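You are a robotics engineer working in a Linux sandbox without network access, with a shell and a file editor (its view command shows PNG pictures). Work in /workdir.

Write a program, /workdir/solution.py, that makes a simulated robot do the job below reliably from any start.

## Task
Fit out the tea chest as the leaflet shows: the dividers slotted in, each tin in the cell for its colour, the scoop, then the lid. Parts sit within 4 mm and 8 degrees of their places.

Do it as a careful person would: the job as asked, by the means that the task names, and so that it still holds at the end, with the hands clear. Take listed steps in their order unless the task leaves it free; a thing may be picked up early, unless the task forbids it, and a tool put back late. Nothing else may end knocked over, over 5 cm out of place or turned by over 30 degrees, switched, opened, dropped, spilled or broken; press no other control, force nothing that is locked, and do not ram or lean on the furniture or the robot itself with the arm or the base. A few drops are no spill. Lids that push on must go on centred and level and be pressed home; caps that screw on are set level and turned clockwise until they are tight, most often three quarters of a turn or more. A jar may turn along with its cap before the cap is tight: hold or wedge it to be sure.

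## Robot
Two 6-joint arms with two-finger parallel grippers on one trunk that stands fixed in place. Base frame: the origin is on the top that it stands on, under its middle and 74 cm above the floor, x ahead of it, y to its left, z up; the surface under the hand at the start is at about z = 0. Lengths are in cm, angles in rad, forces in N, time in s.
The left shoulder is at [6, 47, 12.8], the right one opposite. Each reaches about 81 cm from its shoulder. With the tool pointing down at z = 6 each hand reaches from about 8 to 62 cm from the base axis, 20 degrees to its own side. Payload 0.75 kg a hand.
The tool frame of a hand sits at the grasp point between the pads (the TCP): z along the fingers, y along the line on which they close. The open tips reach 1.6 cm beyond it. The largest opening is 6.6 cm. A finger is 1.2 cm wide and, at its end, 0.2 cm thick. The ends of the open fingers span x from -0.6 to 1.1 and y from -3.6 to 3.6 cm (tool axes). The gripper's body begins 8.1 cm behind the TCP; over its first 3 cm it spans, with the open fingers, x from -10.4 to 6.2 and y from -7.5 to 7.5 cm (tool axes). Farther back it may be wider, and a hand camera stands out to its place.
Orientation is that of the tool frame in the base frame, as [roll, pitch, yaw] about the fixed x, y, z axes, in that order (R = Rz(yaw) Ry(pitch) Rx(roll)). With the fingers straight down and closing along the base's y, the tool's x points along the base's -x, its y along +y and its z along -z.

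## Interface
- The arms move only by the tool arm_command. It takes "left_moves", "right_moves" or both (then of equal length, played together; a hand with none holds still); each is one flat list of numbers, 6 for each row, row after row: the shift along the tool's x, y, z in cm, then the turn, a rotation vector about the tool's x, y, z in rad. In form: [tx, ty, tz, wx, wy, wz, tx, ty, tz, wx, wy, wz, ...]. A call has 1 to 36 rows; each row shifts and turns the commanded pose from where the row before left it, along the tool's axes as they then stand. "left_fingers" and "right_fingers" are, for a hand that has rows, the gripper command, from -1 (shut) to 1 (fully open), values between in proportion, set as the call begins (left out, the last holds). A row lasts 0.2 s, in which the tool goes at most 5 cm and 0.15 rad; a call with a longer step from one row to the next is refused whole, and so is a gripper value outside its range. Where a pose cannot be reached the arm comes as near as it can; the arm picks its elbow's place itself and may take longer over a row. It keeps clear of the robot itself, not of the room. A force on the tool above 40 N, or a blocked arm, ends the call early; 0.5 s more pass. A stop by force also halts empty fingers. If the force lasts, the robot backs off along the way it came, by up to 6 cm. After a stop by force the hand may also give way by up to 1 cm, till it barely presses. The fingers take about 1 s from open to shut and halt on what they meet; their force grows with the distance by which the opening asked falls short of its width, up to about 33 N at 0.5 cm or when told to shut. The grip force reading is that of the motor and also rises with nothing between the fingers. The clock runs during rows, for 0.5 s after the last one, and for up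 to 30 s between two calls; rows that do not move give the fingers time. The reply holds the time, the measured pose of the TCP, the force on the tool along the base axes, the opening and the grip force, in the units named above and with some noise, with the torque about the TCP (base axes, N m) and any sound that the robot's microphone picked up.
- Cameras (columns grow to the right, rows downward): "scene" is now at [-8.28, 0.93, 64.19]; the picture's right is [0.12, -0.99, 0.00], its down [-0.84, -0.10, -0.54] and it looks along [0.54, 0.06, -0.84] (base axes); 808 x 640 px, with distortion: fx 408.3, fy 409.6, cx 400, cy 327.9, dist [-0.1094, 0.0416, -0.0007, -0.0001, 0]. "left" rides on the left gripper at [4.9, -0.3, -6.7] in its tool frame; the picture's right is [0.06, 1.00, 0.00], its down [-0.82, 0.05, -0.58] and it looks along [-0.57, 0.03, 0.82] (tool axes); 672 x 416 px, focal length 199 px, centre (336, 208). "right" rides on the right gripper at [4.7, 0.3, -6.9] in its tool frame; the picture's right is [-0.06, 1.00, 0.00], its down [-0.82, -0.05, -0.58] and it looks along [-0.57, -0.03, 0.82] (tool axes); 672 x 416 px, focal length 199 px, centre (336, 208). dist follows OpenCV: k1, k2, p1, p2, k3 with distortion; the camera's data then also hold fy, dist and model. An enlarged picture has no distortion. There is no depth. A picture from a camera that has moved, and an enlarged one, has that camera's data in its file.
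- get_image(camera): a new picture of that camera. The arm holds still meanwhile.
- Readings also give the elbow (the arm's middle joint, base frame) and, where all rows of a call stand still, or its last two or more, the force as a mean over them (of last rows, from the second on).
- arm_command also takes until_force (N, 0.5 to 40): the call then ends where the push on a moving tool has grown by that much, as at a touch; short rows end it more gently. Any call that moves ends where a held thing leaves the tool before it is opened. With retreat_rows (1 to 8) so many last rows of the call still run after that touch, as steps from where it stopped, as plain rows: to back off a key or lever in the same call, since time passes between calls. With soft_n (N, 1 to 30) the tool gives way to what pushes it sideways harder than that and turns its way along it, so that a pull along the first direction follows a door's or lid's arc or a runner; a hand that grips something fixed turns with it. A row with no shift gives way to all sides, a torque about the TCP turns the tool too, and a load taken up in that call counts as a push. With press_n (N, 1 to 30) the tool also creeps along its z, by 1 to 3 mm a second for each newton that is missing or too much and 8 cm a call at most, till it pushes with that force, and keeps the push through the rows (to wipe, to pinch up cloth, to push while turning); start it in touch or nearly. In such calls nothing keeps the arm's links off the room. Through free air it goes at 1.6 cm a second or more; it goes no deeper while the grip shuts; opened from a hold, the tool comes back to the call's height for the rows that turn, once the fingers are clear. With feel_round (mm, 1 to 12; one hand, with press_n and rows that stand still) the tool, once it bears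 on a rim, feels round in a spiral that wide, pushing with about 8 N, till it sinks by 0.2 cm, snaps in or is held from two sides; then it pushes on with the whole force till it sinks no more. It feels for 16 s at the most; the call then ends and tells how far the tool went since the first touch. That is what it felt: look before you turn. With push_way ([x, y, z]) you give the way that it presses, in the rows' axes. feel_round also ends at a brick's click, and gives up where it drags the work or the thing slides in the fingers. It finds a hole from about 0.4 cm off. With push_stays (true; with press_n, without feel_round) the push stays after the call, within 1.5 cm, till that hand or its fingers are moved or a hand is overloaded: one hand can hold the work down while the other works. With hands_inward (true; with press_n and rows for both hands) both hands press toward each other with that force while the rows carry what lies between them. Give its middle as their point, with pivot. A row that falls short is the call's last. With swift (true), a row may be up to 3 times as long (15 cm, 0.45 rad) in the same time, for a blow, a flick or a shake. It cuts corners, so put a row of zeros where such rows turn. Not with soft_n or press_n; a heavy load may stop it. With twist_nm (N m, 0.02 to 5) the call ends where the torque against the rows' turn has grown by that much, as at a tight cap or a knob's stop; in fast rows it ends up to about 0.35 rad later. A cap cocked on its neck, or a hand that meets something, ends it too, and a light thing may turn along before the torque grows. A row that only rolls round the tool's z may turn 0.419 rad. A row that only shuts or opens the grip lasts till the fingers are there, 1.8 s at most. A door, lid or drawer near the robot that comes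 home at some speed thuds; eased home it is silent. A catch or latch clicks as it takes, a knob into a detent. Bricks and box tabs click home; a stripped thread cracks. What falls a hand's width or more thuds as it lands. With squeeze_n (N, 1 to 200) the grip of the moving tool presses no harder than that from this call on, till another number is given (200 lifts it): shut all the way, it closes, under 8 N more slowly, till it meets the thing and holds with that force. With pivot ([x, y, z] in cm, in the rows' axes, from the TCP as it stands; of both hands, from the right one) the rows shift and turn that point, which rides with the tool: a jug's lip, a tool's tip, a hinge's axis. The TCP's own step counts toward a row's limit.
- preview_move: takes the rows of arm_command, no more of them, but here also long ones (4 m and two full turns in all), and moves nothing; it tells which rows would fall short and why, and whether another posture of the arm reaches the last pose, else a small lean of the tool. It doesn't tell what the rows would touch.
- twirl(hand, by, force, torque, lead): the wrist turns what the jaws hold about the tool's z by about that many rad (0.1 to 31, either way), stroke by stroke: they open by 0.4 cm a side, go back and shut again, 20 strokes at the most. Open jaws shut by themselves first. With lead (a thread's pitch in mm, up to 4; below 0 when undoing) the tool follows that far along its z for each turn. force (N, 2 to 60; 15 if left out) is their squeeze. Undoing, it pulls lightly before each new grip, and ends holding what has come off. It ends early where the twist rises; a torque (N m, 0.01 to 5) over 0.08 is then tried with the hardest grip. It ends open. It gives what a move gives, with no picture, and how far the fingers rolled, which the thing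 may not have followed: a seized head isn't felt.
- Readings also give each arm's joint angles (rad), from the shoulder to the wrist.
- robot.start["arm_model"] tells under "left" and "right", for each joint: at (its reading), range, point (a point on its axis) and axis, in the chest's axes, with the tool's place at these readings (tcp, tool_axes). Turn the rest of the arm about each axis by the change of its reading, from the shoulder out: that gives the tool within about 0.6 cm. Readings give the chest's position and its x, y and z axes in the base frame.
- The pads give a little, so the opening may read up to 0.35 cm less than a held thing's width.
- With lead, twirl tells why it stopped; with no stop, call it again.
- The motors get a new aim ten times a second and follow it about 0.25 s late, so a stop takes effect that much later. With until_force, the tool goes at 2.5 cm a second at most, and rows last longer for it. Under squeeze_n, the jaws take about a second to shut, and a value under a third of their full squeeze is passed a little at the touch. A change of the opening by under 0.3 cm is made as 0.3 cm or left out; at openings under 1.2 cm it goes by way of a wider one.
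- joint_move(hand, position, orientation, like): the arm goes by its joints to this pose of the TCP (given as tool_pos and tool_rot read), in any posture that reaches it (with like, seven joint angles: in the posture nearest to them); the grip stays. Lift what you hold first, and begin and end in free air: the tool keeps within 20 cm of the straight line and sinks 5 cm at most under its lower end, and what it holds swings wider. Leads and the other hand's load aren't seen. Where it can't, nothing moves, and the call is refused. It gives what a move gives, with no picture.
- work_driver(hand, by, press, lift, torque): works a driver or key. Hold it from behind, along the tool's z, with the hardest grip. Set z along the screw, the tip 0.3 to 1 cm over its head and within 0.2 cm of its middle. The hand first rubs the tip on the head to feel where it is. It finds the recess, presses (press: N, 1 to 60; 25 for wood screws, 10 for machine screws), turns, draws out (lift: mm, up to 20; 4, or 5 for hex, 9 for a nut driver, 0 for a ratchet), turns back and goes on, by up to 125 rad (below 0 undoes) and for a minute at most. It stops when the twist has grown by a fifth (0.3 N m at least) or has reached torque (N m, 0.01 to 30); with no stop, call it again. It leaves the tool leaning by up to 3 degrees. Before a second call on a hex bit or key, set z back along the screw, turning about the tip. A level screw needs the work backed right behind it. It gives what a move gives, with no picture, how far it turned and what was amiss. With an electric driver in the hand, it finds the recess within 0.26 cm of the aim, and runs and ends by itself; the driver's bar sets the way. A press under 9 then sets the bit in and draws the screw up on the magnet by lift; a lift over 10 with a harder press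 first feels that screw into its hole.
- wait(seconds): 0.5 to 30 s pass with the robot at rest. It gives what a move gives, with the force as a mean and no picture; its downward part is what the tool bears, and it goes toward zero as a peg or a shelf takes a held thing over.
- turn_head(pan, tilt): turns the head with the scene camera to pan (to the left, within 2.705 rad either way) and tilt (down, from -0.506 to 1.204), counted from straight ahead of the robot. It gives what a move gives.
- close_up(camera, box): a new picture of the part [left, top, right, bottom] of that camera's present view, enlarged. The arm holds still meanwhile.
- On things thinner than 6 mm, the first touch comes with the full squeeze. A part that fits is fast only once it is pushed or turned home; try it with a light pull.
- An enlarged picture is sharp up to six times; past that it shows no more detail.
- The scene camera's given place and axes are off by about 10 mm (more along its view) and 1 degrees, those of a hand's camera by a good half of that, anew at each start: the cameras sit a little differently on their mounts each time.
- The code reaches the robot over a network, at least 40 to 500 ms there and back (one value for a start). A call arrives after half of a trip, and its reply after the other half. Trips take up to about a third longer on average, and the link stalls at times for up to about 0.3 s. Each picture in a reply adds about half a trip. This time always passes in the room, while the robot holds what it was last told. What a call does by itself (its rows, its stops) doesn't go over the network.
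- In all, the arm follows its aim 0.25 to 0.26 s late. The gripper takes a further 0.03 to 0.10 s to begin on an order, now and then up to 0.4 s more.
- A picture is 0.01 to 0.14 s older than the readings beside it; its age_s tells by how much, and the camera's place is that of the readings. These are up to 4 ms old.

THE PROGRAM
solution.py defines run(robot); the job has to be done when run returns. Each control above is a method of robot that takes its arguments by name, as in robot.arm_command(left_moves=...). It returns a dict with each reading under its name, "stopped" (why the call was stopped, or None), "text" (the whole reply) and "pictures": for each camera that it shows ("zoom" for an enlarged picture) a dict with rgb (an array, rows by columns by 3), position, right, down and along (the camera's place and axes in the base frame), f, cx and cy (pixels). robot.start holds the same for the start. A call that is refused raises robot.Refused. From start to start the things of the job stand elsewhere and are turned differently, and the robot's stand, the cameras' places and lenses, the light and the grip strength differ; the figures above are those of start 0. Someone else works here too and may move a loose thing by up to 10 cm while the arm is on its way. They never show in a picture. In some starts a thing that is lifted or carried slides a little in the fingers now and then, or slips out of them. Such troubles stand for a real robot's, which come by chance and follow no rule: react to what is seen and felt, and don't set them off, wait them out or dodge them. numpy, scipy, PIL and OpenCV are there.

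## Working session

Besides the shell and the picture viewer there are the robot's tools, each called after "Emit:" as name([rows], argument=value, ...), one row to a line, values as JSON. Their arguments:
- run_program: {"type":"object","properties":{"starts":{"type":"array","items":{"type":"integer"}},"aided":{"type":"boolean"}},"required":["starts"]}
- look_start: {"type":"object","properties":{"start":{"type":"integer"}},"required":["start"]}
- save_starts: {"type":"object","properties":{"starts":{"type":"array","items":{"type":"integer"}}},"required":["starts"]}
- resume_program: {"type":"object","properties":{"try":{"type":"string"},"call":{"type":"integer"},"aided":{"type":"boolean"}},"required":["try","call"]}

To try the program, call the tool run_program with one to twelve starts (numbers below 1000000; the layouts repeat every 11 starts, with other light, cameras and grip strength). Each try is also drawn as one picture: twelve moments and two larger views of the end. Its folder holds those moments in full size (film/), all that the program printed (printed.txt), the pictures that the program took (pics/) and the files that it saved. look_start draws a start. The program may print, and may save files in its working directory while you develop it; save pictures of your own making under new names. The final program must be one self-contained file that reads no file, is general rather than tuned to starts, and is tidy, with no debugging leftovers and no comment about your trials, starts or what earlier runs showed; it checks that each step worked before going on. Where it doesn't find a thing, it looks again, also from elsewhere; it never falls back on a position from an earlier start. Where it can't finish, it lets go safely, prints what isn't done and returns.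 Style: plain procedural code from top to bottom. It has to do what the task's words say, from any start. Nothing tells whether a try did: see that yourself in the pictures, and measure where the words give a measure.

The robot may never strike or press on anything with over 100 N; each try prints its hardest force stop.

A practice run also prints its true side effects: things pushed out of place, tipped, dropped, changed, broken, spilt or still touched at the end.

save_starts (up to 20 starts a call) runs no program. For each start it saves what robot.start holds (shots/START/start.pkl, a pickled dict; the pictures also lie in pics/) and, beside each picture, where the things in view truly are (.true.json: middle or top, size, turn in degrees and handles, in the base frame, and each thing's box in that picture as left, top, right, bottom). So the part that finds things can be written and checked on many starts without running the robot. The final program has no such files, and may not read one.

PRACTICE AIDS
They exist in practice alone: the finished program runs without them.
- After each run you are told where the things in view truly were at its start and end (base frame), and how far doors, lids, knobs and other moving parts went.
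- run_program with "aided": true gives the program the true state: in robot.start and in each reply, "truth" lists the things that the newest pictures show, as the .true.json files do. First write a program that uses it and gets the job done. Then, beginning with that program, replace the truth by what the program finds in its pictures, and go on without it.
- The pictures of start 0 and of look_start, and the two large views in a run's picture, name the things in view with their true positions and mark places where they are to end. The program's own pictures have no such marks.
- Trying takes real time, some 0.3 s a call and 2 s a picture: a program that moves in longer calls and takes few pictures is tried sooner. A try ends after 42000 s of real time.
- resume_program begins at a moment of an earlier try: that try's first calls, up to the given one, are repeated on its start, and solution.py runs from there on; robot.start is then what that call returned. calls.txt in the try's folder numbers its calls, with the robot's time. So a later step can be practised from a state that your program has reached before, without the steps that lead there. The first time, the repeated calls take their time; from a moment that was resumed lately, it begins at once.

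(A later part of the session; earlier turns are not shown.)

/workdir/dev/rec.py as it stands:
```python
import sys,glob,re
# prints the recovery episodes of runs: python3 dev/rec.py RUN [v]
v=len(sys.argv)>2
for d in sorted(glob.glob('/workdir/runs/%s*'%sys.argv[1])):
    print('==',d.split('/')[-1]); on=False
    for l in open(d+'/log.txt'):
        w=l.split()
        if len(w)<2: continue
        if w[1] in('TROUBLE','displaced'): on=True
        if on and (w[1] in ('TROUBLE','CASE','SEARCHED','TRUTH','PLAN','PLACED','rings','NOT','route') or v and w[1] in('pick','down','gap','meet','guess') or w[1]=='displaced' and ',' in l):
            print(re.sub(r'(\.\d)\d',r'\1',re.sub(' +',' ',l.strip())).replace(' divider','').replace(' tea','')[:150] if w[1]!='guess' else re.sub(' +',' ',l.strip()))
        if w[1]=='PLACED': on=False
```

Emit:
run_program(starts=[38,39,41,42,43], aided=true)

```text
start 38: the program ran to its end; ended at 366 s after 357 calls; force stops 1, the hardest at 42 N; side effects: none; picture: runs/026_start38/film.png
truly, at the start (base frame, cm): short divider middle [41.4, -13.3, 2.9], turned 22.0 degrees; short divider middle [43.0, -17.4, 2.9], turned 22.0 degrees; short divider middle [44.7, -21.5, 2.9], turned 22.0 degrees; short divider middle [46.3, -25.5, 2.9], turned 22.0 degrees; long divider middle [44.5, 12.1, 2.9], turned -102.0 degrees; black tea tin middle [28.9, 51.0, 3.1], turned 69.0 degrees; green tea tin middle [52.2, 41.2, 3.1], turned 28.0 degrees; red tea tin middle [45.9, 29.5, 3.1], turned 122.0 degrees; yellow tea tin middle [38.2, 29.8, 3.1], turned -77.0 degrees; blue tea tin middle [11.2, 15.7, 3.1], turned -139.0 degrees; white tea tin middle [29.3, 35.9, 3.1], turned -55.0 degrees; purple tea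 tin middle [21.2, 50.0, 3.1], turned -98.0 degrees; orange tea tin middle [44.3, 41.7, 3.1], turned 83.0 degrees; tea scoop middle [43.6, -3.2, 1.0], turned -93.0 degrees; chest lid middle [19.7, -22.3, 2.7], turned 81.0 degrees; tea chest middle [30.5, 10.0, 3.0], turned -90.0 degrees
truly, at the end (base frame, cm): short divider middle [41.5, -13.4, 2.9], turned 22.0 degrees; short divider middle [43.1, -17.5, 2.9], turned 22.0 degrees; short divider middle [44.7, -21.6, 2.9], turned 22.0 degrees; short divider middle [13.3, -0.4, 1.7], turned 90.0 degrees; long divider middle [44.5, 12.1, 2.9], turned -102.0 degrees; black tea tin middle [28.9, 51.0, 3.1], turned 69.0 degrees; green tea tin middle [52.2, 41.2, 3.1], turned 28.0 degrees; red tea tin middle [45.9, 29.5, 3.1], turned 122.0 degrees; yellow tea tin middle [38.2, 29.8, 3.1], turned -77.0 degrees; blue tea tin middle [11.2, 15.7, 3.1], turned -139.0 degrees; white tea tin middle [29.3, 35.9, 3.1], turned -55.0 degrees; purple tea tin middle [21.2, 50.0, 3.1], turned -98.0 degrees; orange tea tin middle [44.3, 41.7, 3.1], turned 83.0 degrees; tea scoop middle [43.6, -3.2, 1.0], turned -93.0 degrees; chest lid middle [19.7, -22.3, 2.7], turned 81.0 degrees; divider stand middle [43.9, -19.5, 1.2], turned -68.0 degrees
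trying again: the short divider is not in the fingers as it should be
trying again: the short divider is not in the fingers as it should be
trying again: stopped in row 3 (right hand): the force on the tool passed its limit at 42 N (the readings are from after the stop); the commanded pose is now the measured one
trying again: the short divider is not in the fingers as it should be
trying again: the short divider is not in the fingers as it should be
giving up: the short divider could not be put in its place
not in place: short divider, short divider, short divider, short divider, long divider, yellow tin, red tin, green tin, black tin, orange tin, purple tin, white tin, blue tin, scoop, lid

start 39: the program ran to its end; ended at 639 s after 463 calls; force stops 0; side effects: none; picture: runs/026_start39/film.png
truly, at the start (base frame, cm): short divider middle [43.7, -23.5, 2.9], turned 7.0 degrees; short divider middle [44.2, -27.9, 2.9], turned 7.0 degrees; short divider middle [44.7, -32.3, 2.9], turned 7.0 degrees; short divider middle [45.2, -36.7, 2.9], turned 7.0 degrees; long divider middle [46.0, 1.6, 2.9], turned -83.0 degrees; black tea tin middle [30.7, 35.8, 3.1], turned -98.0 degrees; green tea tin middle [20.3, 36.4, 3.1], turned -31.0 degrees; red tea tin middle [32.2, 25.3, 3.1], turned 126.0 degrees; yellow tea tin middle [58.5, 21.6, 3.1], turned 169.0 degrees; blue tea tin middle [43.4, 27.0, 3.1], turned 85.0 degrees; white tea tin middle [45.8, 19.0, 3.1], turned -131.0 degrees; purple tea tin middle [18.0, 8.8, 3.1], turned -180.0 degrees; orange tea tin middle [41.3, 45.5, 3.1], turned -65.0 degrees; tea scoop middle [45.2, -14.1, 1.0], turned -82.0 degrees; chest lid middle [22.6, -24.4, 2.7], turned 1.0 degrees; tea chest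 middle [30.5, 0.0, 3.0], turned -90.0 degrees
truly, at the end (base frame, cm): short divider middle [33.0, 55.8, 3.9], turned 174.0 degrees; short divider middle [32.4, 50.9, 5.2], turned -6.0 degrees; short divider middle [31.8, 45.9, 6.5], turned -6.0 degrees; short divider middle [31.3, 40.8, 7.8], turned -6.0 degrees; long divider middle [35.5, 50.2, 7.6], turned -90.0 degrees; black tea tin middle [30.7, 35.0, 3.1], turned -96.0 degrees; green tea tin middle [20.3, 36.4, 3.1], turned -31.0 degrees; red tea tin middle [31.9, 24.5, 3.1], turned 127.0 degrees; yellow tea tin middle [58.5, 21.6, 3.1], turned 169.0 degrees; blue tea tin middle [43.4, 27.0, 3.1], turned 85.0 degrees; white tea tin middle [47.1, 19.1, 3.1], turned -132.0 degrees; purple tea tin middle [18.0, 8.8, 3.1], turned -180.0 degrees; orange tea tin middle [41.3, 45.5, 3.1], turned -65.0 degrees; tea scoop middle [45.2, -14.1, 1.0], turned -82.0 degrees; chest lid middle [22.6, -24.4, 2.7], turned 1.0 degrees; tea chest middle [32.1, 48.4, 6.1], turned -96.0 degrees
trying again: scripted drop of the short divider in travel
the short divider has slipped out of the fingers
trying again: scripted drop of the short divider in travel
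the short divider has slipped out of the fingers
trying again: scripted drop of the long divider in hover
the long divider has slipped out of the fingers
trying again: the chest is not where it was
trying again: the chest is not where it was
trying again: the chest is not where it was
the long divider has slipped out of the fingers
trying again: the chest is not where it was
giving up: the long divider could not be put in its place
not in place: long divider, yellow tin, red tin, green tin, black tin, orange tin, purple tin, white tin, blue tin, scoop, lid

start 41: the program ran to its end; ended at 471 s after 256 calls; force stops 0; side effects: none; picture: runs/026_start41/film.png
truly, at the start (base frame, cm): short divider middle [42.5, -28.9, 2.9], turned -14.0 degrees; short divider middle [41.4, -33.2, 2.9], turned -14.0 degrees; short divider middle [40.4, -37.5, 2.9], turned -14.0 degrees; short divider middle [39.4, -41.7, 2.9], turned -14.0 degrees; long divider middle [42.4, -2.2, 2.9], turned -98.0 degrees; black tea tin middle [48.7, 24.3, 3.1], turned 62.0 degrees; green tea tin middle [26.5, 41.5, 3.1], turned -97.0 degrees; red tea tin middle [11.0, 7.0, 3.1], turned -66.0 degrees; yellow tea tin middle [35.5, 17.3, 3.1], turned 39.0 degrees; blue tea tin middle [6.2, 28.4, 3.1], turned -76.0 degrees; white tea tin middle [37.0, 27.9, 3.1], turned 166.0 degrees; purple tea tin middle [23.0, 19.2, 3.1], turned 75.0 degrees; orange tea tin middle [10.0, 21.1, 3.1], turned -175.0 degrees; tea scoop middle [38.0, -19.6, 1.0], turned -107.0 degrees; chest lid middle [17.9, -27.7, 2.7], turned -1.0 degrees; tea chest middle [25.5, -5.0, 3.0], turned -90.0 degrees
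truly, at the end (base frame, cm): short divider middle [42.3, -29.1, 2.9], turned -13.0 degrees; short divider middle [12.4, -5.8, 0.2], turned -88.0 degrees; short divider middle [25.6, -2.4, 2.7], turned 0.0 degrees; short divider middle [25.5, 2.8, 2.7], turned 0.0 degrees; long divider middle [42.4, -2.2, 2.9], turned -98.0 degrees; black tea tin middle [48.7, 24.3, 3.1], turned 62.0 degrees; green tea tin middle [26.5, 41.5, 3.1], turned -97.0 degrees; red tea tin middle [11.0, 7.0, 3.1], turned -66.0 degrees; yellow tea tin middle [35.5, 17.3, 3.1], turned 39.0 degrees; blue tea tin middle [6.2, 28.4, 3.1], turned -76.0 degrees; white tea tin middle [37.0, 27.9, 3.1], turned 166.0 degrees; purple tea tin middle [23.0, 19.2, 3.1], turned 75.0 degrees; orange tea tin middle [10.0, 21.1, 3.1], turned -175.0 degrees; tea scoop middle [38.0, -19.6, 1.0], turned -107.0 degrees; chest lid middle [17.9, -27.7, 2.7], turned -1.0 degrees; divider stand middle [40.8, -35.5, 1.2], turned -103.0 degrees
trying again: scripted drop of the short divider in mouth
the short divider has slipped out of the fingers
trying again: scripted drop of the short divider in travel
the short divider has slipped out of the fingers
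trying again: the left hand does not see the short divider that it is to take
trying again: the left hand does not see the short divider that it is to take
trying again: the fingers missed the short divider
trying again: the fingers missed the short divider
giving up: the short divider could not be put in its place
not in place: short divider, short divider, long divider, yellow tin, red tin, green tin, black tin, orange tin, purple tin, white tin, blue tin, scoop, lid

start 42: the program ran to its end; ended at 1248 s after 973 calls; force stops 0; side effects: none; picture: runs/026_start42/film.png
truly, at the start (base frame, cm): short divider middle [41.6, -22.6, 2.9], turned -1.0 degrees; short divider middle [41.5, -27.0, 2.9], turned -1.0 degrees; short divider middle [41.4, -31.4, 2.9], turned -1.0 degrees; short divider middle [41.4, -35.8, 2.9], turned -1.0 degrees; long divider middle [46.5, 2.8, 2.9], turned -65.0 degrees; black tea tin middle [35.2, 39.9, 3.1], turned 53.0 degrees; green tea tin middle [20.3, 26.2, 3.1], turned -113.0 degrees; red tea tin middle [42.8, 29.9, 3.1], turned -86.0 degrees; yellow tea tin middle [31.0, 31.7, 3.1], turned 136.0 degrees; blue tea tin middle [48.5, 17.3, 3.1], turned -178.0 degrees; white tea tin middle [50.9, 25.1, 3.1], turned 23.0 degrees; purple tea tin middle [27.3, 47.8, 3.1], turned -48.0 degrees; orange tea tin middle [11.1, 31.4, 3.1], turned 126.0 degrees; tea scoop middle [45.8, -14.8, 1.0], turned -95.0 degrees; chest lid middle [17.7, -25.1, 2.7], turned 170.0 degrees; tea chest middle [30.5, 0.0, 3.0], turned -90.0 degrees
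truly, at the end (base frame, cm): short divider middle [30.5, 7.8, 2.7], turned 0.0 degrees; short divider middle [30.6, 2.6, 2.7], turned 0.0 degrees; short divider middle [30.6, -2.6, 2.7], turned -180.0 degrees; short divider middle [30.6, -7.9, 2.7], turned 0.0 degrees; long divider middle [30.5, 2.1, 2.7], turned -90.0 degrees; black tea tin middle [33.1, 10.5, 4.1], turned 23.0 degrees; green tea tin middle [33.0, 5.1, 4.1], turned -98.0 degrees; red tea tin middle [33.3, 0.0, 4.1], turned -101.0 degrees; yellow tea tin middle [33.1, -5.2, 4.1], turned 85.0 degrees; blue tea tin middle [28.0, 10.3, 4.1], turned -178.0 degrees; white tea tin middle [27.9, 5.2, 4.1], turned 57.0 degrees; purple tea tin middle [27.9, 0.0, 4.1], turned -93.0 degrees; orange tea tin middle [28.2, -5.0, 4.1], turned 145.0 degrees; tea scoop middle [30.6, -10.2, 2.0], turned -90.0 degrees; chest lid middle [30.6, 0.0, 7.7], turned -90.0 degrees; divider stand middle [41.4, -29.7, 1.2], turned -91.0 degrees
trying again: scripted drop of the short divider in hover
the short divider has slipped out of the fingers
trying again: scripted drop of the short divider in hover
the short divider has slipped out of the fingers
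trying again: scripted drop of the long divider in mouth
the long divider has slipped out of the fingers
trying again: scripted drop of the yellow tin in travel
the yellow tin has slipped out of the fingers
trying again: scripted drop of the orange tin in travel
the orange tin has slipped out of the fingers
trying again: scripted drop of the white tin in travel
the white tin has slipped out of the fingers
trying again: scripted drop of the scoop in travel
the scoop has slipped out of the fingers
trying again: scripted drop of the lid in mouth

start 43: the program ran to its end; ended at 319 s after 213 calls; force stops 0; side effects: none; picture: runs/026_start43/film.png
truly, at the start (base frame, cm): short divider middle [44.0, -25.2, 2.9], turned -19.0 degrees; short divider middle [42.5, -29.4, 2.9], turned -19.0 degrees; short divider middle [41.1, -33.5, 2.9], turned -19.0 degrees; short divider middle [39.7, -37.7, 2.9], turned -19.0 degrees; long divider middle [46.0, 5.8, 2.9], turned -99.0 degrees; black tea tin middle [27.0, 21.1, 3.1], turned 26.0 degrees; green tea tin middle [23.1, 44.0, 3.1], turned -73.0 degrees; red tea tin middle [11.9, 4.3, 3.1], turned -117.0 degrees; yellow tea tin middle [40.3, 23.6, 3.1], turned -58.0 degrees; blue tea tin middle [50.5, 29.8, 3.1], turned -85.0 degrees; white tea tin middle [20.7, 32.8, 3.1], turned 88.0 degrees; purple tea tin middle [58.9, 30.1, 3.1], turned -150.0 degrees; orange tea tin middle [37.8, 40.3, 3.1], turned -60.0 degrees; tea scoop middle [45.4, -10.8, 1.0], turned -93.0 degrees; chest lid middle [18.7, -27.1, 2.7], turned 0.0 degrees; tea chest middle [30.5, 0.0, 3.0], turned -90.0 degrees
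truly, at the end (base frame, cm): short divider middle [30.5, 7.8, 2.7], turned 0.0 degrees; short divider middle [14.5, -7.7, 0.2], turned 180.0 degrees; short divider middle [41.0, -33.8, 2.9], turned -19.0 degrees; short divider middle [39.5, -37.9, 2.9], turned -19.0 degrees; long divider middle [46.0, 5.8, 2.9], turned -99.0 degrees; black tea tin middle [27.0, 21.1, 3.1], turned 26.0 degrees; green tea tin middle [23.1, 44.0, 3.1], turned -73.0 degrees; red tea tin middle [11.9, 4.3, 3.1], turned -117.0 degrees; yellow tea tin middle [40.3, 23.6, 3.1], turned -58.0 degrees; blue tea tin middle [50.5, 29.8, 3.1], turned -85.0 degrees; white tea tin middle [20.7, 32.8, 3.1], turned 88.0 degrees; purple tea tin middle [58.9, 30.1, 3.1], turned -150.0 degrees; orange tea tin middle [37.8, 40.3, 3.1], turned -60.0 degrees; tea scoop middle [45.4, -10.6, 1.0], turned -91.0 degrees; chest lid middle [18.7, -27.1, 2.7], turned 0.0 degrees; divider stand middle [41.7, -31.7, 1.2], turned -109.0 degrees
trying again: scripted drop of the short divider in travel
the short divider has slipped out of the fingers
trying again: the left hand cannot reach [30.6  4.8 19.6]
trying again: the left hand cannot reach [30.7  4.8 19.4]
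trying again: the left hand does not see the short divider that it is to take
trying again: the left hand cannot reach [30.3  4.8 19.2]
giving up: the short divider could not be put in its place
not in place: short divider, short divider, short divider, long divider, yellow tin, red tin, green tin, black tin, orange tin, purple tin, white tin, blue tin, scoop, lid
```

```bash
cd /workdir; awk '$1>=84' runs/026_start38/log.txt | grep -v "guess\|try \|found\|calib\|offset" | sed 's/  */ /g' | cut -c1-170 | awk '/PLAN/{p=1} p' | head -60
```

```text
(no output)
```

```bash
cd /workdir && python3 dev/rec.py 026 v | grep -v "guess\|pick error" | cut -c1-135 | awk '/start39/{p=1; t=440} /start41/{p=1; t=300} /start42/{p=0} /start43/{p=1; t=0} p && ($1>t || /==/)'
```

```text
== 026_start39
453 PLACED short q 0.9 (0.0 -0.0 0.0 | -0.1 0.0 -0.0)
487 TROUBLE scripted drop of the long in hover
496 CASE 3 long [('(30.7 2.2 4.7 | 90.0 0.0 89.2)', 1.2)]
518 SEARCHED long (29.9 2.2 5.6 | 9.4 -5.6 93.3) askew None q 0.9
518 TRUTH long [30.6, 2.0, 5.6] -87.0 11
518 PLAN long left cost 0.0 hold (3.0 -0.0 3.5 | 180.0 0.0 -0.0) 3.0 to (0.0 2.2 1.0 | 0.0 0.0 90.0) 0.2s
552 down error [-0.0 -0.0 0.0] [0.0 0.0 0.2] force [0.0, 0.0, 2.0]
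554 gap 0.3 force 22.3 grip (-2.9 0.1 3.3 | 179.9 -0.2 -0.3)
560 TROUBLE the chest is not where it was
569 displaced ['chest', 'orange tin']
569 CASE 4 orange tin [('(52.4 68.9 2.4 | 85.0 17.7 -25.8)', 0.6)]
569 CASE 5 orange tin [('(50.1 64.9 3.6 | -31.7 41.3 -178.1)', 0.6)]
569 CASE 6 orange tin [('(50.2 64.9 3.5 | -53.4 -4.0 133.6)', 0.6)]
569 TRUTH long [31.9, 47.7, 24.9] -87.0 37
590 TROUBLE the chest is not where it was
596 CASE 7 black tin [('(24.3 38.1 2.7 | -104.7 -39.4 -134.7)', 0.4)]
609 TROUBLE the chest is not where it was
617 displaced ['chest', 'black tin', 'long']
617 CASE 8 black tin [('(24.5 38.2 2.8 | 144.7 74.5 89.7)', 0.4)]
631 TROUBLE the chest is not where it was
== 026_start41
302 down error [ 0.1 -0.2 -0.2 ] [0.4 0.1 0.1] force [0.7, 2.7, 5.5]
303 gap 3.2 force 33.5 grip (-2.1 -1.6 0.8 | -90.0 -0.2 0.0)
322 meet (-0.6 1.0 0.4 | 2.7 1.9 -8.6) miss (-0.0 -0.2 0.0 | 0.5 -0.2 0.0)
322 TROUBLE the left hand does not see the short that it is to take
339 TRUTH short [42.3, -29.1, 2.9] -13.0 0
339 TRUTH short [31.3, -42.8, 28.2] -94.0 90
339 TRUTH short [25.6, -2.4, 2.7] 0.0 0
339 TRUTH short [25.5, 2.8, 2.7] 0.0 0
354 meet (-0.4 0.8 0.1 | -0.6 0.9 -8.7) miss (-0.1 -0.1 0.0 | 0.3 0.1 0.2)
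354 TROUBLE the left hand does not see the short that it is to take
370 TRUTH short [42.3, -29.1, 2.9] -13.0 0
370 TRUTH short [31.4, -42.9, 28.4] -93.0 90
370 TRUTH short [25.6, -2.4, 2.7] 0.0 0
370 TRUTH short [25.5, 2.8, 2.7] 0.0 0
385 meet (-0.1 1.4 0.2 | 6.7 1.9 -6.9) miss (-0.0 -0.1 0.0 | 0.2 -0.2 0.1)
387 meet (-0.0 1.8 0.3 | 5.8 2.1 -7.6) miss (-0.0 -0.1 0.0 | 0.2 0.1 0.1)
388 meet (-0.0 2.2 0.3 | 5.3 2.2 -8.1) miss (-0.0 -0.1 -0.0 | 0.4 0.1 0.2)
390 gap 0.0 force 25.8 grip (-1.8 0.1 4.1 | -179.6 -19.0 -179.9)
394 TROUBLE the fingers missed the short
409 TRUTH short [42.3, -29.1, 2.9] -13.0 0
409 TRUTH short [31.3, -42.7, 28.1] -94.0 90
409 TRUTH short [25.6, -2.4, 2.7] 0.0 0
409 TRUTH short [25.5, 2.8, 2.7] 0.0 0
425 meet (-0.1 1.7 0.3 | 5.9 1.4 -1.6) miss (-0.0 -0.1 -0.0 | 0.2 -0.1 0.2)
426 meet (-0.0 2.0 0.3 | 6.0 1.5 -1.8) miss (0.0 -0.2 0.0 | 0.6 -0.1 0.1)
428 meet (-0.0 2.2 0.3 | 5.8 1.6 -2.1) miss (0.0 -0.0 -0.1 | 0.3 -0.0 -0.1)
429 gap 0.0 force 26.1 grip (-2.0 0.0 4.2 | -179.9 -18.8 -179.8)
433 TROUBLE the fingers missed the short
== 026_start43
152 TROUBLE scripted drop of the short in travel
160 CASE 1 short [('(44.8 -14.5 0.3 | -90.0 -0.0 1.1)', 1.0)]
160 SEARCHED short (44.6 -14.5 0.2 | -90.0 0.0 1.1) None q 0.9
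160 TRUTH short [44.7, -14.6, 0.2] 1.0 90
160 PLAN short right HANDOVER cost 2.7 hold (-4.5 -1.6 1.7 | -90.0 0.0 0.0) 5.2 to (0.0 2.6 1.0 | 0.0 0.0 -180.0) 2.4s
178 down error [0.0 0.0 0.3] [-0.1 -0.1 0. ] force [-0.9, -0.8, 3.5]
178 gap 3.2 force 33.0 grip (4.4 1.7 1.2 | 89.7 0.0 0.1)
190 meet (0.3 -0.1 -0.1 | -2.3 0.0 -1.6) miss (-0.0 -0.1 0.0 | 0.3 -0.1 0.2)
190 TROUBLE the left hand cannot reach [30.6 4.8 19.6]
206 TRUTH short [30.5, 7.8, 2.7] 0.0 0
206 TRUTH short [30.6, -49.1, 27.6] -94.0 90
206 TRUTH short [41.0, -33.8, 2.9] -19.0 0
206 TRUTH short [39.5, -37.9, 2.9] -19.0 0
222 meet (0.4 -0.2 0.0 | -2.7 -0.7 -1.5) miss (-0.0 -0.1 0.1 | 0.4 0.1 0.0)
222 TROUBLE the left hand cannot reach [30.7 4.8 19.4]
238 TRUTH short [30.5, 7.8, 2.7] 0.0 0
238 TRUTH short [30.6, -49.1, 27.7] -94.0 90
238 TRUTH short [41.0, -33.8, 2.9] -19.0 0
238 TRUTH short [39.5, -37.9, 2.9] -19.0 0
252 meet (0.3 -0.3 -0.0 | -3.0 -0.7 -1.1) miss (-0.1 -0.2 0.0 | 0.5 -0.4 0.1)
252 TROUBLE the left hand does not see the short that it is to take
268 TRUTH short [30.5, 7.8, 2.7] 0.0 0
268 TRUTH short [30.6, -49.1, 27.5] -94.0 90
268 TRUTH short [41.0, -33.8, 2.9] -19.0 0
268 TRUTH short [39.5, -37.9, 2.9] -19.0 0
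283 meet (-0.3 -0.1 -0.0 | -3.6 -0.0 -2.2) miss (-0.0 -0.1 0.0 | 0.4 -0.2 -0.0)
283 TROUBLE the left hand cannot reach [30.3 4.8 19.2]
```

```bash
cd /workdir && grep -v "guess\|try \|found\|calib\|offset" runs/026_start38/log.txt | sed 's/  */ /g' | cut -c1-170 | awk '/PLAN/{p=1} p' | head -50; ls runs/026_start38/ | head -5
```

```text
 69 PLAN short divider right cost 0.55 hold (0.95 -0.00 3.50 | 180.0 0.0 -0.0) 2.6 to (0.00 -7.80 1.00 | 0.0 0.0 -180.0) 1.3s
 88 fit 69 chest q 0.93 n 590 [0.29 0.04 0.36] [-0.32 -0.28 -0.21]
 88 fit 70 stand q 0.77 n 407 [ 0.11 -0.02 -0.02] [-0.01 0.05 0.04]
 91 fit 71 stand q 0.83 n 466 [ 0.05 0.03 -0.02] [-0. 0.08 0.05]
 91 pick error [ 0.14 -0.1 0.13] [0.24 0.2 0.07] at [ 46.61 -25.88] dz 0.04
 93 fit 72 stand q 0.82 n 493 [ 0.01 -0.01 0.01] [-0.01 0.07 0.04]
 93 pick error [ 0. -0.02 0.03] [ 0.11 0.18 -0.25] at [ 46.63 -25.89] dz 0.02
 94 down error [ 0.03 -0.03 -0.01] [ 0.13 0.14 -0.21] force [-0.3, 0.2, 1.0]
 95 gap 0.29 force 32.5 grip (-0.92 0.11 3.45 | 179.7 0.1 0.3)
 103 fit 73 chest q 0.90 n 478 [-0.01 -0.01 0. ] [-0. -0. -0.02]
 103 fit 74 chest q 0.95 n 1054 [ 0. 0. -0.] [ 0. -0. 0.01]
 103 fit 75 chest q 0.87 n 252 [-0.05 0.01 -0.03] [ 0.04 0.17 -0.08]
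 103 fit 76 short_divider q 0.88 n 163 [-0.01 -0.02 -0. ] [-0.45 0.28 0.47]
 106 fit 77 chest q 0.87 n 496 [-0. 0. -0.] [ 0.01 -0. 0.01]
 106 fit 78 chest q 0.95 n 1031 [0.01 0.01 0. ] [ 0. -0. 0.03]
 106 fit 79 chest q 0.87 n 233 [-0.02 -0.01 -0.02] [0. 0.12 0.02]
 106 fit 80 short_divider q 0.72 n 167 [ 0.02 -0.28 0.05] [-0.3 -0.7 -2.09]
 106 seen error [ 0.08 -0.16 0.17 0.1 -0.55 0. ] grip (-0.93 -0.25 3.49 | 179.3 -0.3 -1.6)
 109 read error [ 0.03 -0. -0.1 0.03 0.01 -0.09]
 109 fit 81 chest q 0.90 n 493 [-0. 0. 0.] [-0.01 0. -0.02]
 109 fit 82 chest q 0.95 n 1019 [ 0.01 0. -0. ] [ 0. -0.01 0.02]
 109 fit 83 chest q 0.88 n 181 [ 0.04 -0.02 0.02] [-0.09 -0.19 -0.01]
 109 fit 84 short_divider q 0.79 n 157 [ 0.02 -0.08 0.15] [-0.36 0.06 0.71]
 109 seen error [ 0.03 -0.15 -0.32 0.03 -0.03 -0.25] grip (-0.91 -0.32 3.64 | 178.9 -0.2 -0.9)
 112 read error [-0.02 -0.08 -0.04 -0.03 -0.05 -0.02]
 114 read error [ 0.02 -0.08 -0.05 0.02 -0.05 -0.06]
 114 fit 85 chest q 0.88 n 493 [-0. 0. 0.] [-0.01 0. -0. ]
 114 fit 86 chest q 0.96 n 1021 [0.02 0. 0. ] [ 0. -0.01 0.04]
 114 fit 87 chest q 0.89 n 243 [-0.02 0.05 -0.02] [0.14 0.19 0.02]
 114 fit 88 short_divider q 0.71 n 176 [ 0. -0.04 0.05] [-0.02 0.18 0.78]
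 114 seen error [-0.01 -0.22 -0.16 -0.02 -0.05 -0.17] grip (-0.89 -0.37 3.69 | 178.9 -0.0 -0.1)
 117 read error [0.04 0.03 0.09 0.04 0.01 0.11]
 119 read error [ 0.02 0.04 0.02 0.02 -0.01 -0.01]
 119 fit 89 chest q 0.88 n 492 [-0. 0. -0.] [-0. 0. -0.]
 119 fit 90 chest q 0.96 n 1022 [ 0.02 0. -0. ] [ 0. -0.01 0.04]
 119 fit 91 chest q 0.89 n 237 [-0.02 0.01 -0.02] [ 0.05 0.09 -0. ]
 119 fit 92 short_divider q 0.82 n 165 [ 0.01 -0.01 -0.06] [-0.16 1.15 0.52]
 119 seen error [-0.08 -0.04 -0.09 -0.08 0.02 0.1 ] grip (-0.84 -0.39 3.65 | 178.7 1.1 0.4)
 122 read error [-0.03 -0.01 -0.09 -0.03 -0.02 -0.08]
 122 fit 93 chest q 0.88 n 492 [-0. -0. -0.] [-0. -0. 0.]
 122 fit 94 chest q 0.96 n 1008 [0.02 0. 0. ] [ 0. -0.01 0.04]
 122 fit 95 chest q 0.89 n 239 [-0.02 0.05 -0.04] [0.14 0.1 0.04]
 122 fit 96 short_divider q 0.73 n 170 [ 0.02 -0.02 0.03] [-0.1 0.4 0.81]
 122 seen error [-0.08 -0.15 -0.22 -0.09 -0.03 -0.15] grip (-0.79 -0.42 3.68 | 178.6 1.5 1.2)
 125 read error [0.04 0. 0.04 0.04 0.03 0.06]
 127 read error [ 0.07 -0. 0.03 0.07 0. 0.05]
 129 read error [-0.05 0.02 -0.01 -0.05 0.02 -0.03]
 130 fit 97 chest q 0.86 n 498 [-0. 0. -0.] [0. 0. 0.]
 130 fit 98 chest q 0.97 n 998 [ 0.02 0. -0. ] [ 0. -0.01 0.04]
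 130 fit 99 chest q 0.88 n 233 [ 0.01 -0.03 0.03] [-0.07 -0.03 -0.02]
calls.txt
f001_leaflet.jpg
f002_chest.jpg
f003_chest.jpg
f004_chest.jpg
```

```bash
cd /workdir && python3 - <<'E'
import cv2,glob,numpy as np
out=[]
for n in (76,80,96):
    im=cv2.imread(glob.glob('runs/026_start38/f%03d_*'%n)[0]); print(im.shape)
    out.append(im)
w=max(i.shape[1] for i in out)
im=np.vstack([np.pad(i,((0,0),(0,w-i.shape[1]),(0,0))) for i in out]); cv2.imwrite('/tmp/v.png',cv2.resize(im,None,fx=.62,fy=.62,interpolation=cv2.INTER_AREA))
E
grep -v "guess\|try \|found\|calib\|offset" runs/025_start38/log.txt | sed 's/  */ /g' | cut -c1-170 | awk '/PLAN/{p=1} p' | grep "PLAN\|seen error\|gap\|short_div" | head -12; grep "eye\|offset\|calib" runs/02[56]_start38/log.txt | cut -c1-200
```

```text
(641, 2152, 3)
(641, 2152, 3)
(641, 2152, 3)
 69 PLAN short divider right cost 0.38 hold (1.22 -0.00 3.48 | 180.0 9.7 -0.0) 2.6 to (0.00 -7.80 1.00 | 0.0 0.0 -180.0) 1.2s
 95 gap 0.32 force 32.9 grip (-0.72 0.05 3.50 | -180.0 9.5 0.4)
 102 fit 75 short_divider q 0.88 n 163 [-0.04 -0.01 0.02] [0.09 0.16 0.36]
 104 fit 79 short_divider q 0.90 n 161 [-0. 0. -0.07] [0.1 0.18 0.08]
 104 seen error [ 0.05 -0.13 0.26 0.05 -0.09 0.3 ] grip (-0.74 -0.02 3.46 | -179.8 9.8 0.5)
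 108 fit 83 short_divider q 0.88 n 161 [ 0.01 -0. 0.05] [ 0.01 -0. 0.04]
 108 seen error [ 0.03 -0.05 -0.22 0.02 -0. -0.16] grip (-0.73 -0.02 3.51 | -179.8 9.8 0.5)
 110 fit 87 short_divider q 0.90 n 152 [ 0.02 -0. -0.01] [-0.18 -0.27 0.03]
 114 fit 91 short_divider q 0.86 n 99 [ 0. -0.02 -0.02] [-0.18 0.5 0.74]
 119 fit 95 short_divider q 0.87 n 172 [ 0. -0.01 0.04] [-0.39 0.04 -0.06]
 126 PLAN short divider left cost 0.45 hold (1.22 -0.00 3.48 | 180.0 9.7 -0.0) 2.0 to (0.00 7.80 1.00 | 0.0 0.0 -180.0) 0.2s
 141 gap 0.32 force 33.2 grip (-0.59 -0.13 3.44 | -179.7 9.7 0.1)
runs/025_start38/log.txt:   40 left eye [ 4.67 -0.12 -7.09] contrast 0.91
runs/025_start38/log.txt:   69 right eye [ 4.26  0.82 -6.61] contrast 0.89
runs/025_start38/log.txt:   69 calib 14 (31.19 9.79 0.00 | 0.0 0.0 -0.6) rms [0.06 0.04 0.07 0.12 0.36 0.06]
runs/025_start38/log.txt:   69 calib 14 (31.16 9.80 0.00 | 0.0 0.0 -0.6) rms [0.05 0.03 0.03 0.09 0.28 0.05]
runs/025_start38/log.txt:   69 left offset [ 1.65  0.7  -1.15 -2.83 -2.1  -1.79] fix (0.34 -0.03 -0.05 | -0.1 0.2 0.1)
runs/025_start38/log.txt:   69 right offset [-0.33  0.25 -0.15 -0.8  -0.11  0.46] fix (0.27 0.05 -0.17 | 0.2 0.7 0.0)
runs/026_start38/log.txt:   40 left eye [ 4.66 -0.12 -7.1 ] contrast 0.90
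runs/026_start38/log.txt:   69 right eye [ 4.26  0.81 -6.61] contrast 0.90
runs/026_start38/log.txt:   69 calib 14 (31.14 9.82 0.00 | 0.0 0.0 -0.5) rms [0.06 0.04 0.07 0.15 0.4  0.07]
runs/026_start38/log.txt:   69 calib 14 (31.12 9.82 0.00 | 0.0 0.0 -0.6) rms [0.05 0.03 0.04 0.1  0.3  0.06]
runs/026_start38/log.txt:   69 left offset [ 1.66  0.64 -1.07 -2.83 -2.13 -1.71] fix (0.34 -0.03 -0.06 | -0.2 0.2 0.1)
runs/026_start38/log.txt:   69 right offset [-0.29  0.28 -0.19 -0.79 -0.1   0.48] fix (0.27 0.05 -0.17 | 0.2 0.6 0.0)
```

View /tmp/v.png

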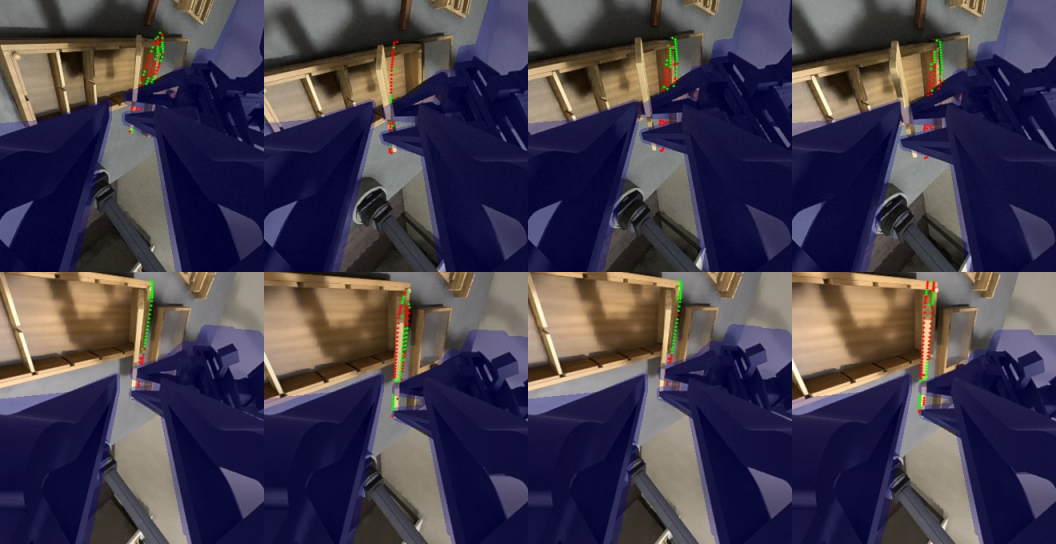

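```bash
cd /workdir && python3 - <<'E'
import glob,re,numpy as np,cv2
from collections import defaultdict
D=defaultdict(list)
for f in sorted(glob.glob('runs/02[1-5]*/log.txt')):
    kind=None
    for l in open(f):
        w=l.split()
        if len(w)>2 and w[1]=='PLAN': kind='tin' if 'tin' in w[2:4] else w[2]; ho='HANDOVER' in l; hold=[float(x) for x in re.findall(r'-?\d+\.\d+',l.split('hold')[1])[:6]]
        if 'seen error' in l and kind in('short','long') and not ho:
            g=[float(x) for x in re.findall(r'-?\d+\.\d+',l.split('grip')[1])[:6]]
            wrap=lambda a:(a+90)%180-90
            D[kind].append((g[1],wrap(g[3]),wrap(g[5])))
for k,v in D.items():
    v=np.array(v); print(k,len(v),'sd',v.std(0).round(2),'pct',np.percentile(np.abs(v),[50,90,99,100],axis=0).round(2).tolist())
out=[]
for run,ts in (('026_start41',(322,388)),('026_start43',(190,252))):
    L=[l.split() for l in open('runs/%s/log.txt'%run) if ' fit ' in l and 'short' in l]
    for t in ts:
        for w in [w for w in L if t-4<=int(w[0])<=t][-2:]:
            print(run,w[0],w[2],w[5]); out.append(cv2.imread(glob.glob('runs/%s/f%03d_*'%(run,int(w[2])))[0])[40:380,170:500])
while len(out)%4: out.append(0*out[0])
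cv2.imwrite('/tmp/v.png',cv2.resize(np.vstack([np.hstack(out[i:i+4]) for i in range(0,len(out),4)]),None,fx=.8,fy=.8,interpolation=cv2.INTER_AREA))
E
```

```text
short 351 sd [0.03 0.5  0.45] pct [[0.02, 0.4, 0.4], [0.05, 0.8, 0.8], [0.1, 1.25, 2.15], [0.18, 1.5, 2.6]]
long 48 sd [0.03 0.41 0.3 ] pct [[0.02, 0.3, 0.2], [0.04, 0.7, 0.43], [0.06, 0.8, 0.75], [0.06, 0.8, 0.8]]
026_start41 321 185 0.50
026_start41 322 186 0.21
026_start41 385 194 0.50
026_start41 387 195 0.43
026_start43 189 145 0.71
026_start43 190 146 0.49
026_start43 251 155 0.75
026_start43 252 156 0.34
```

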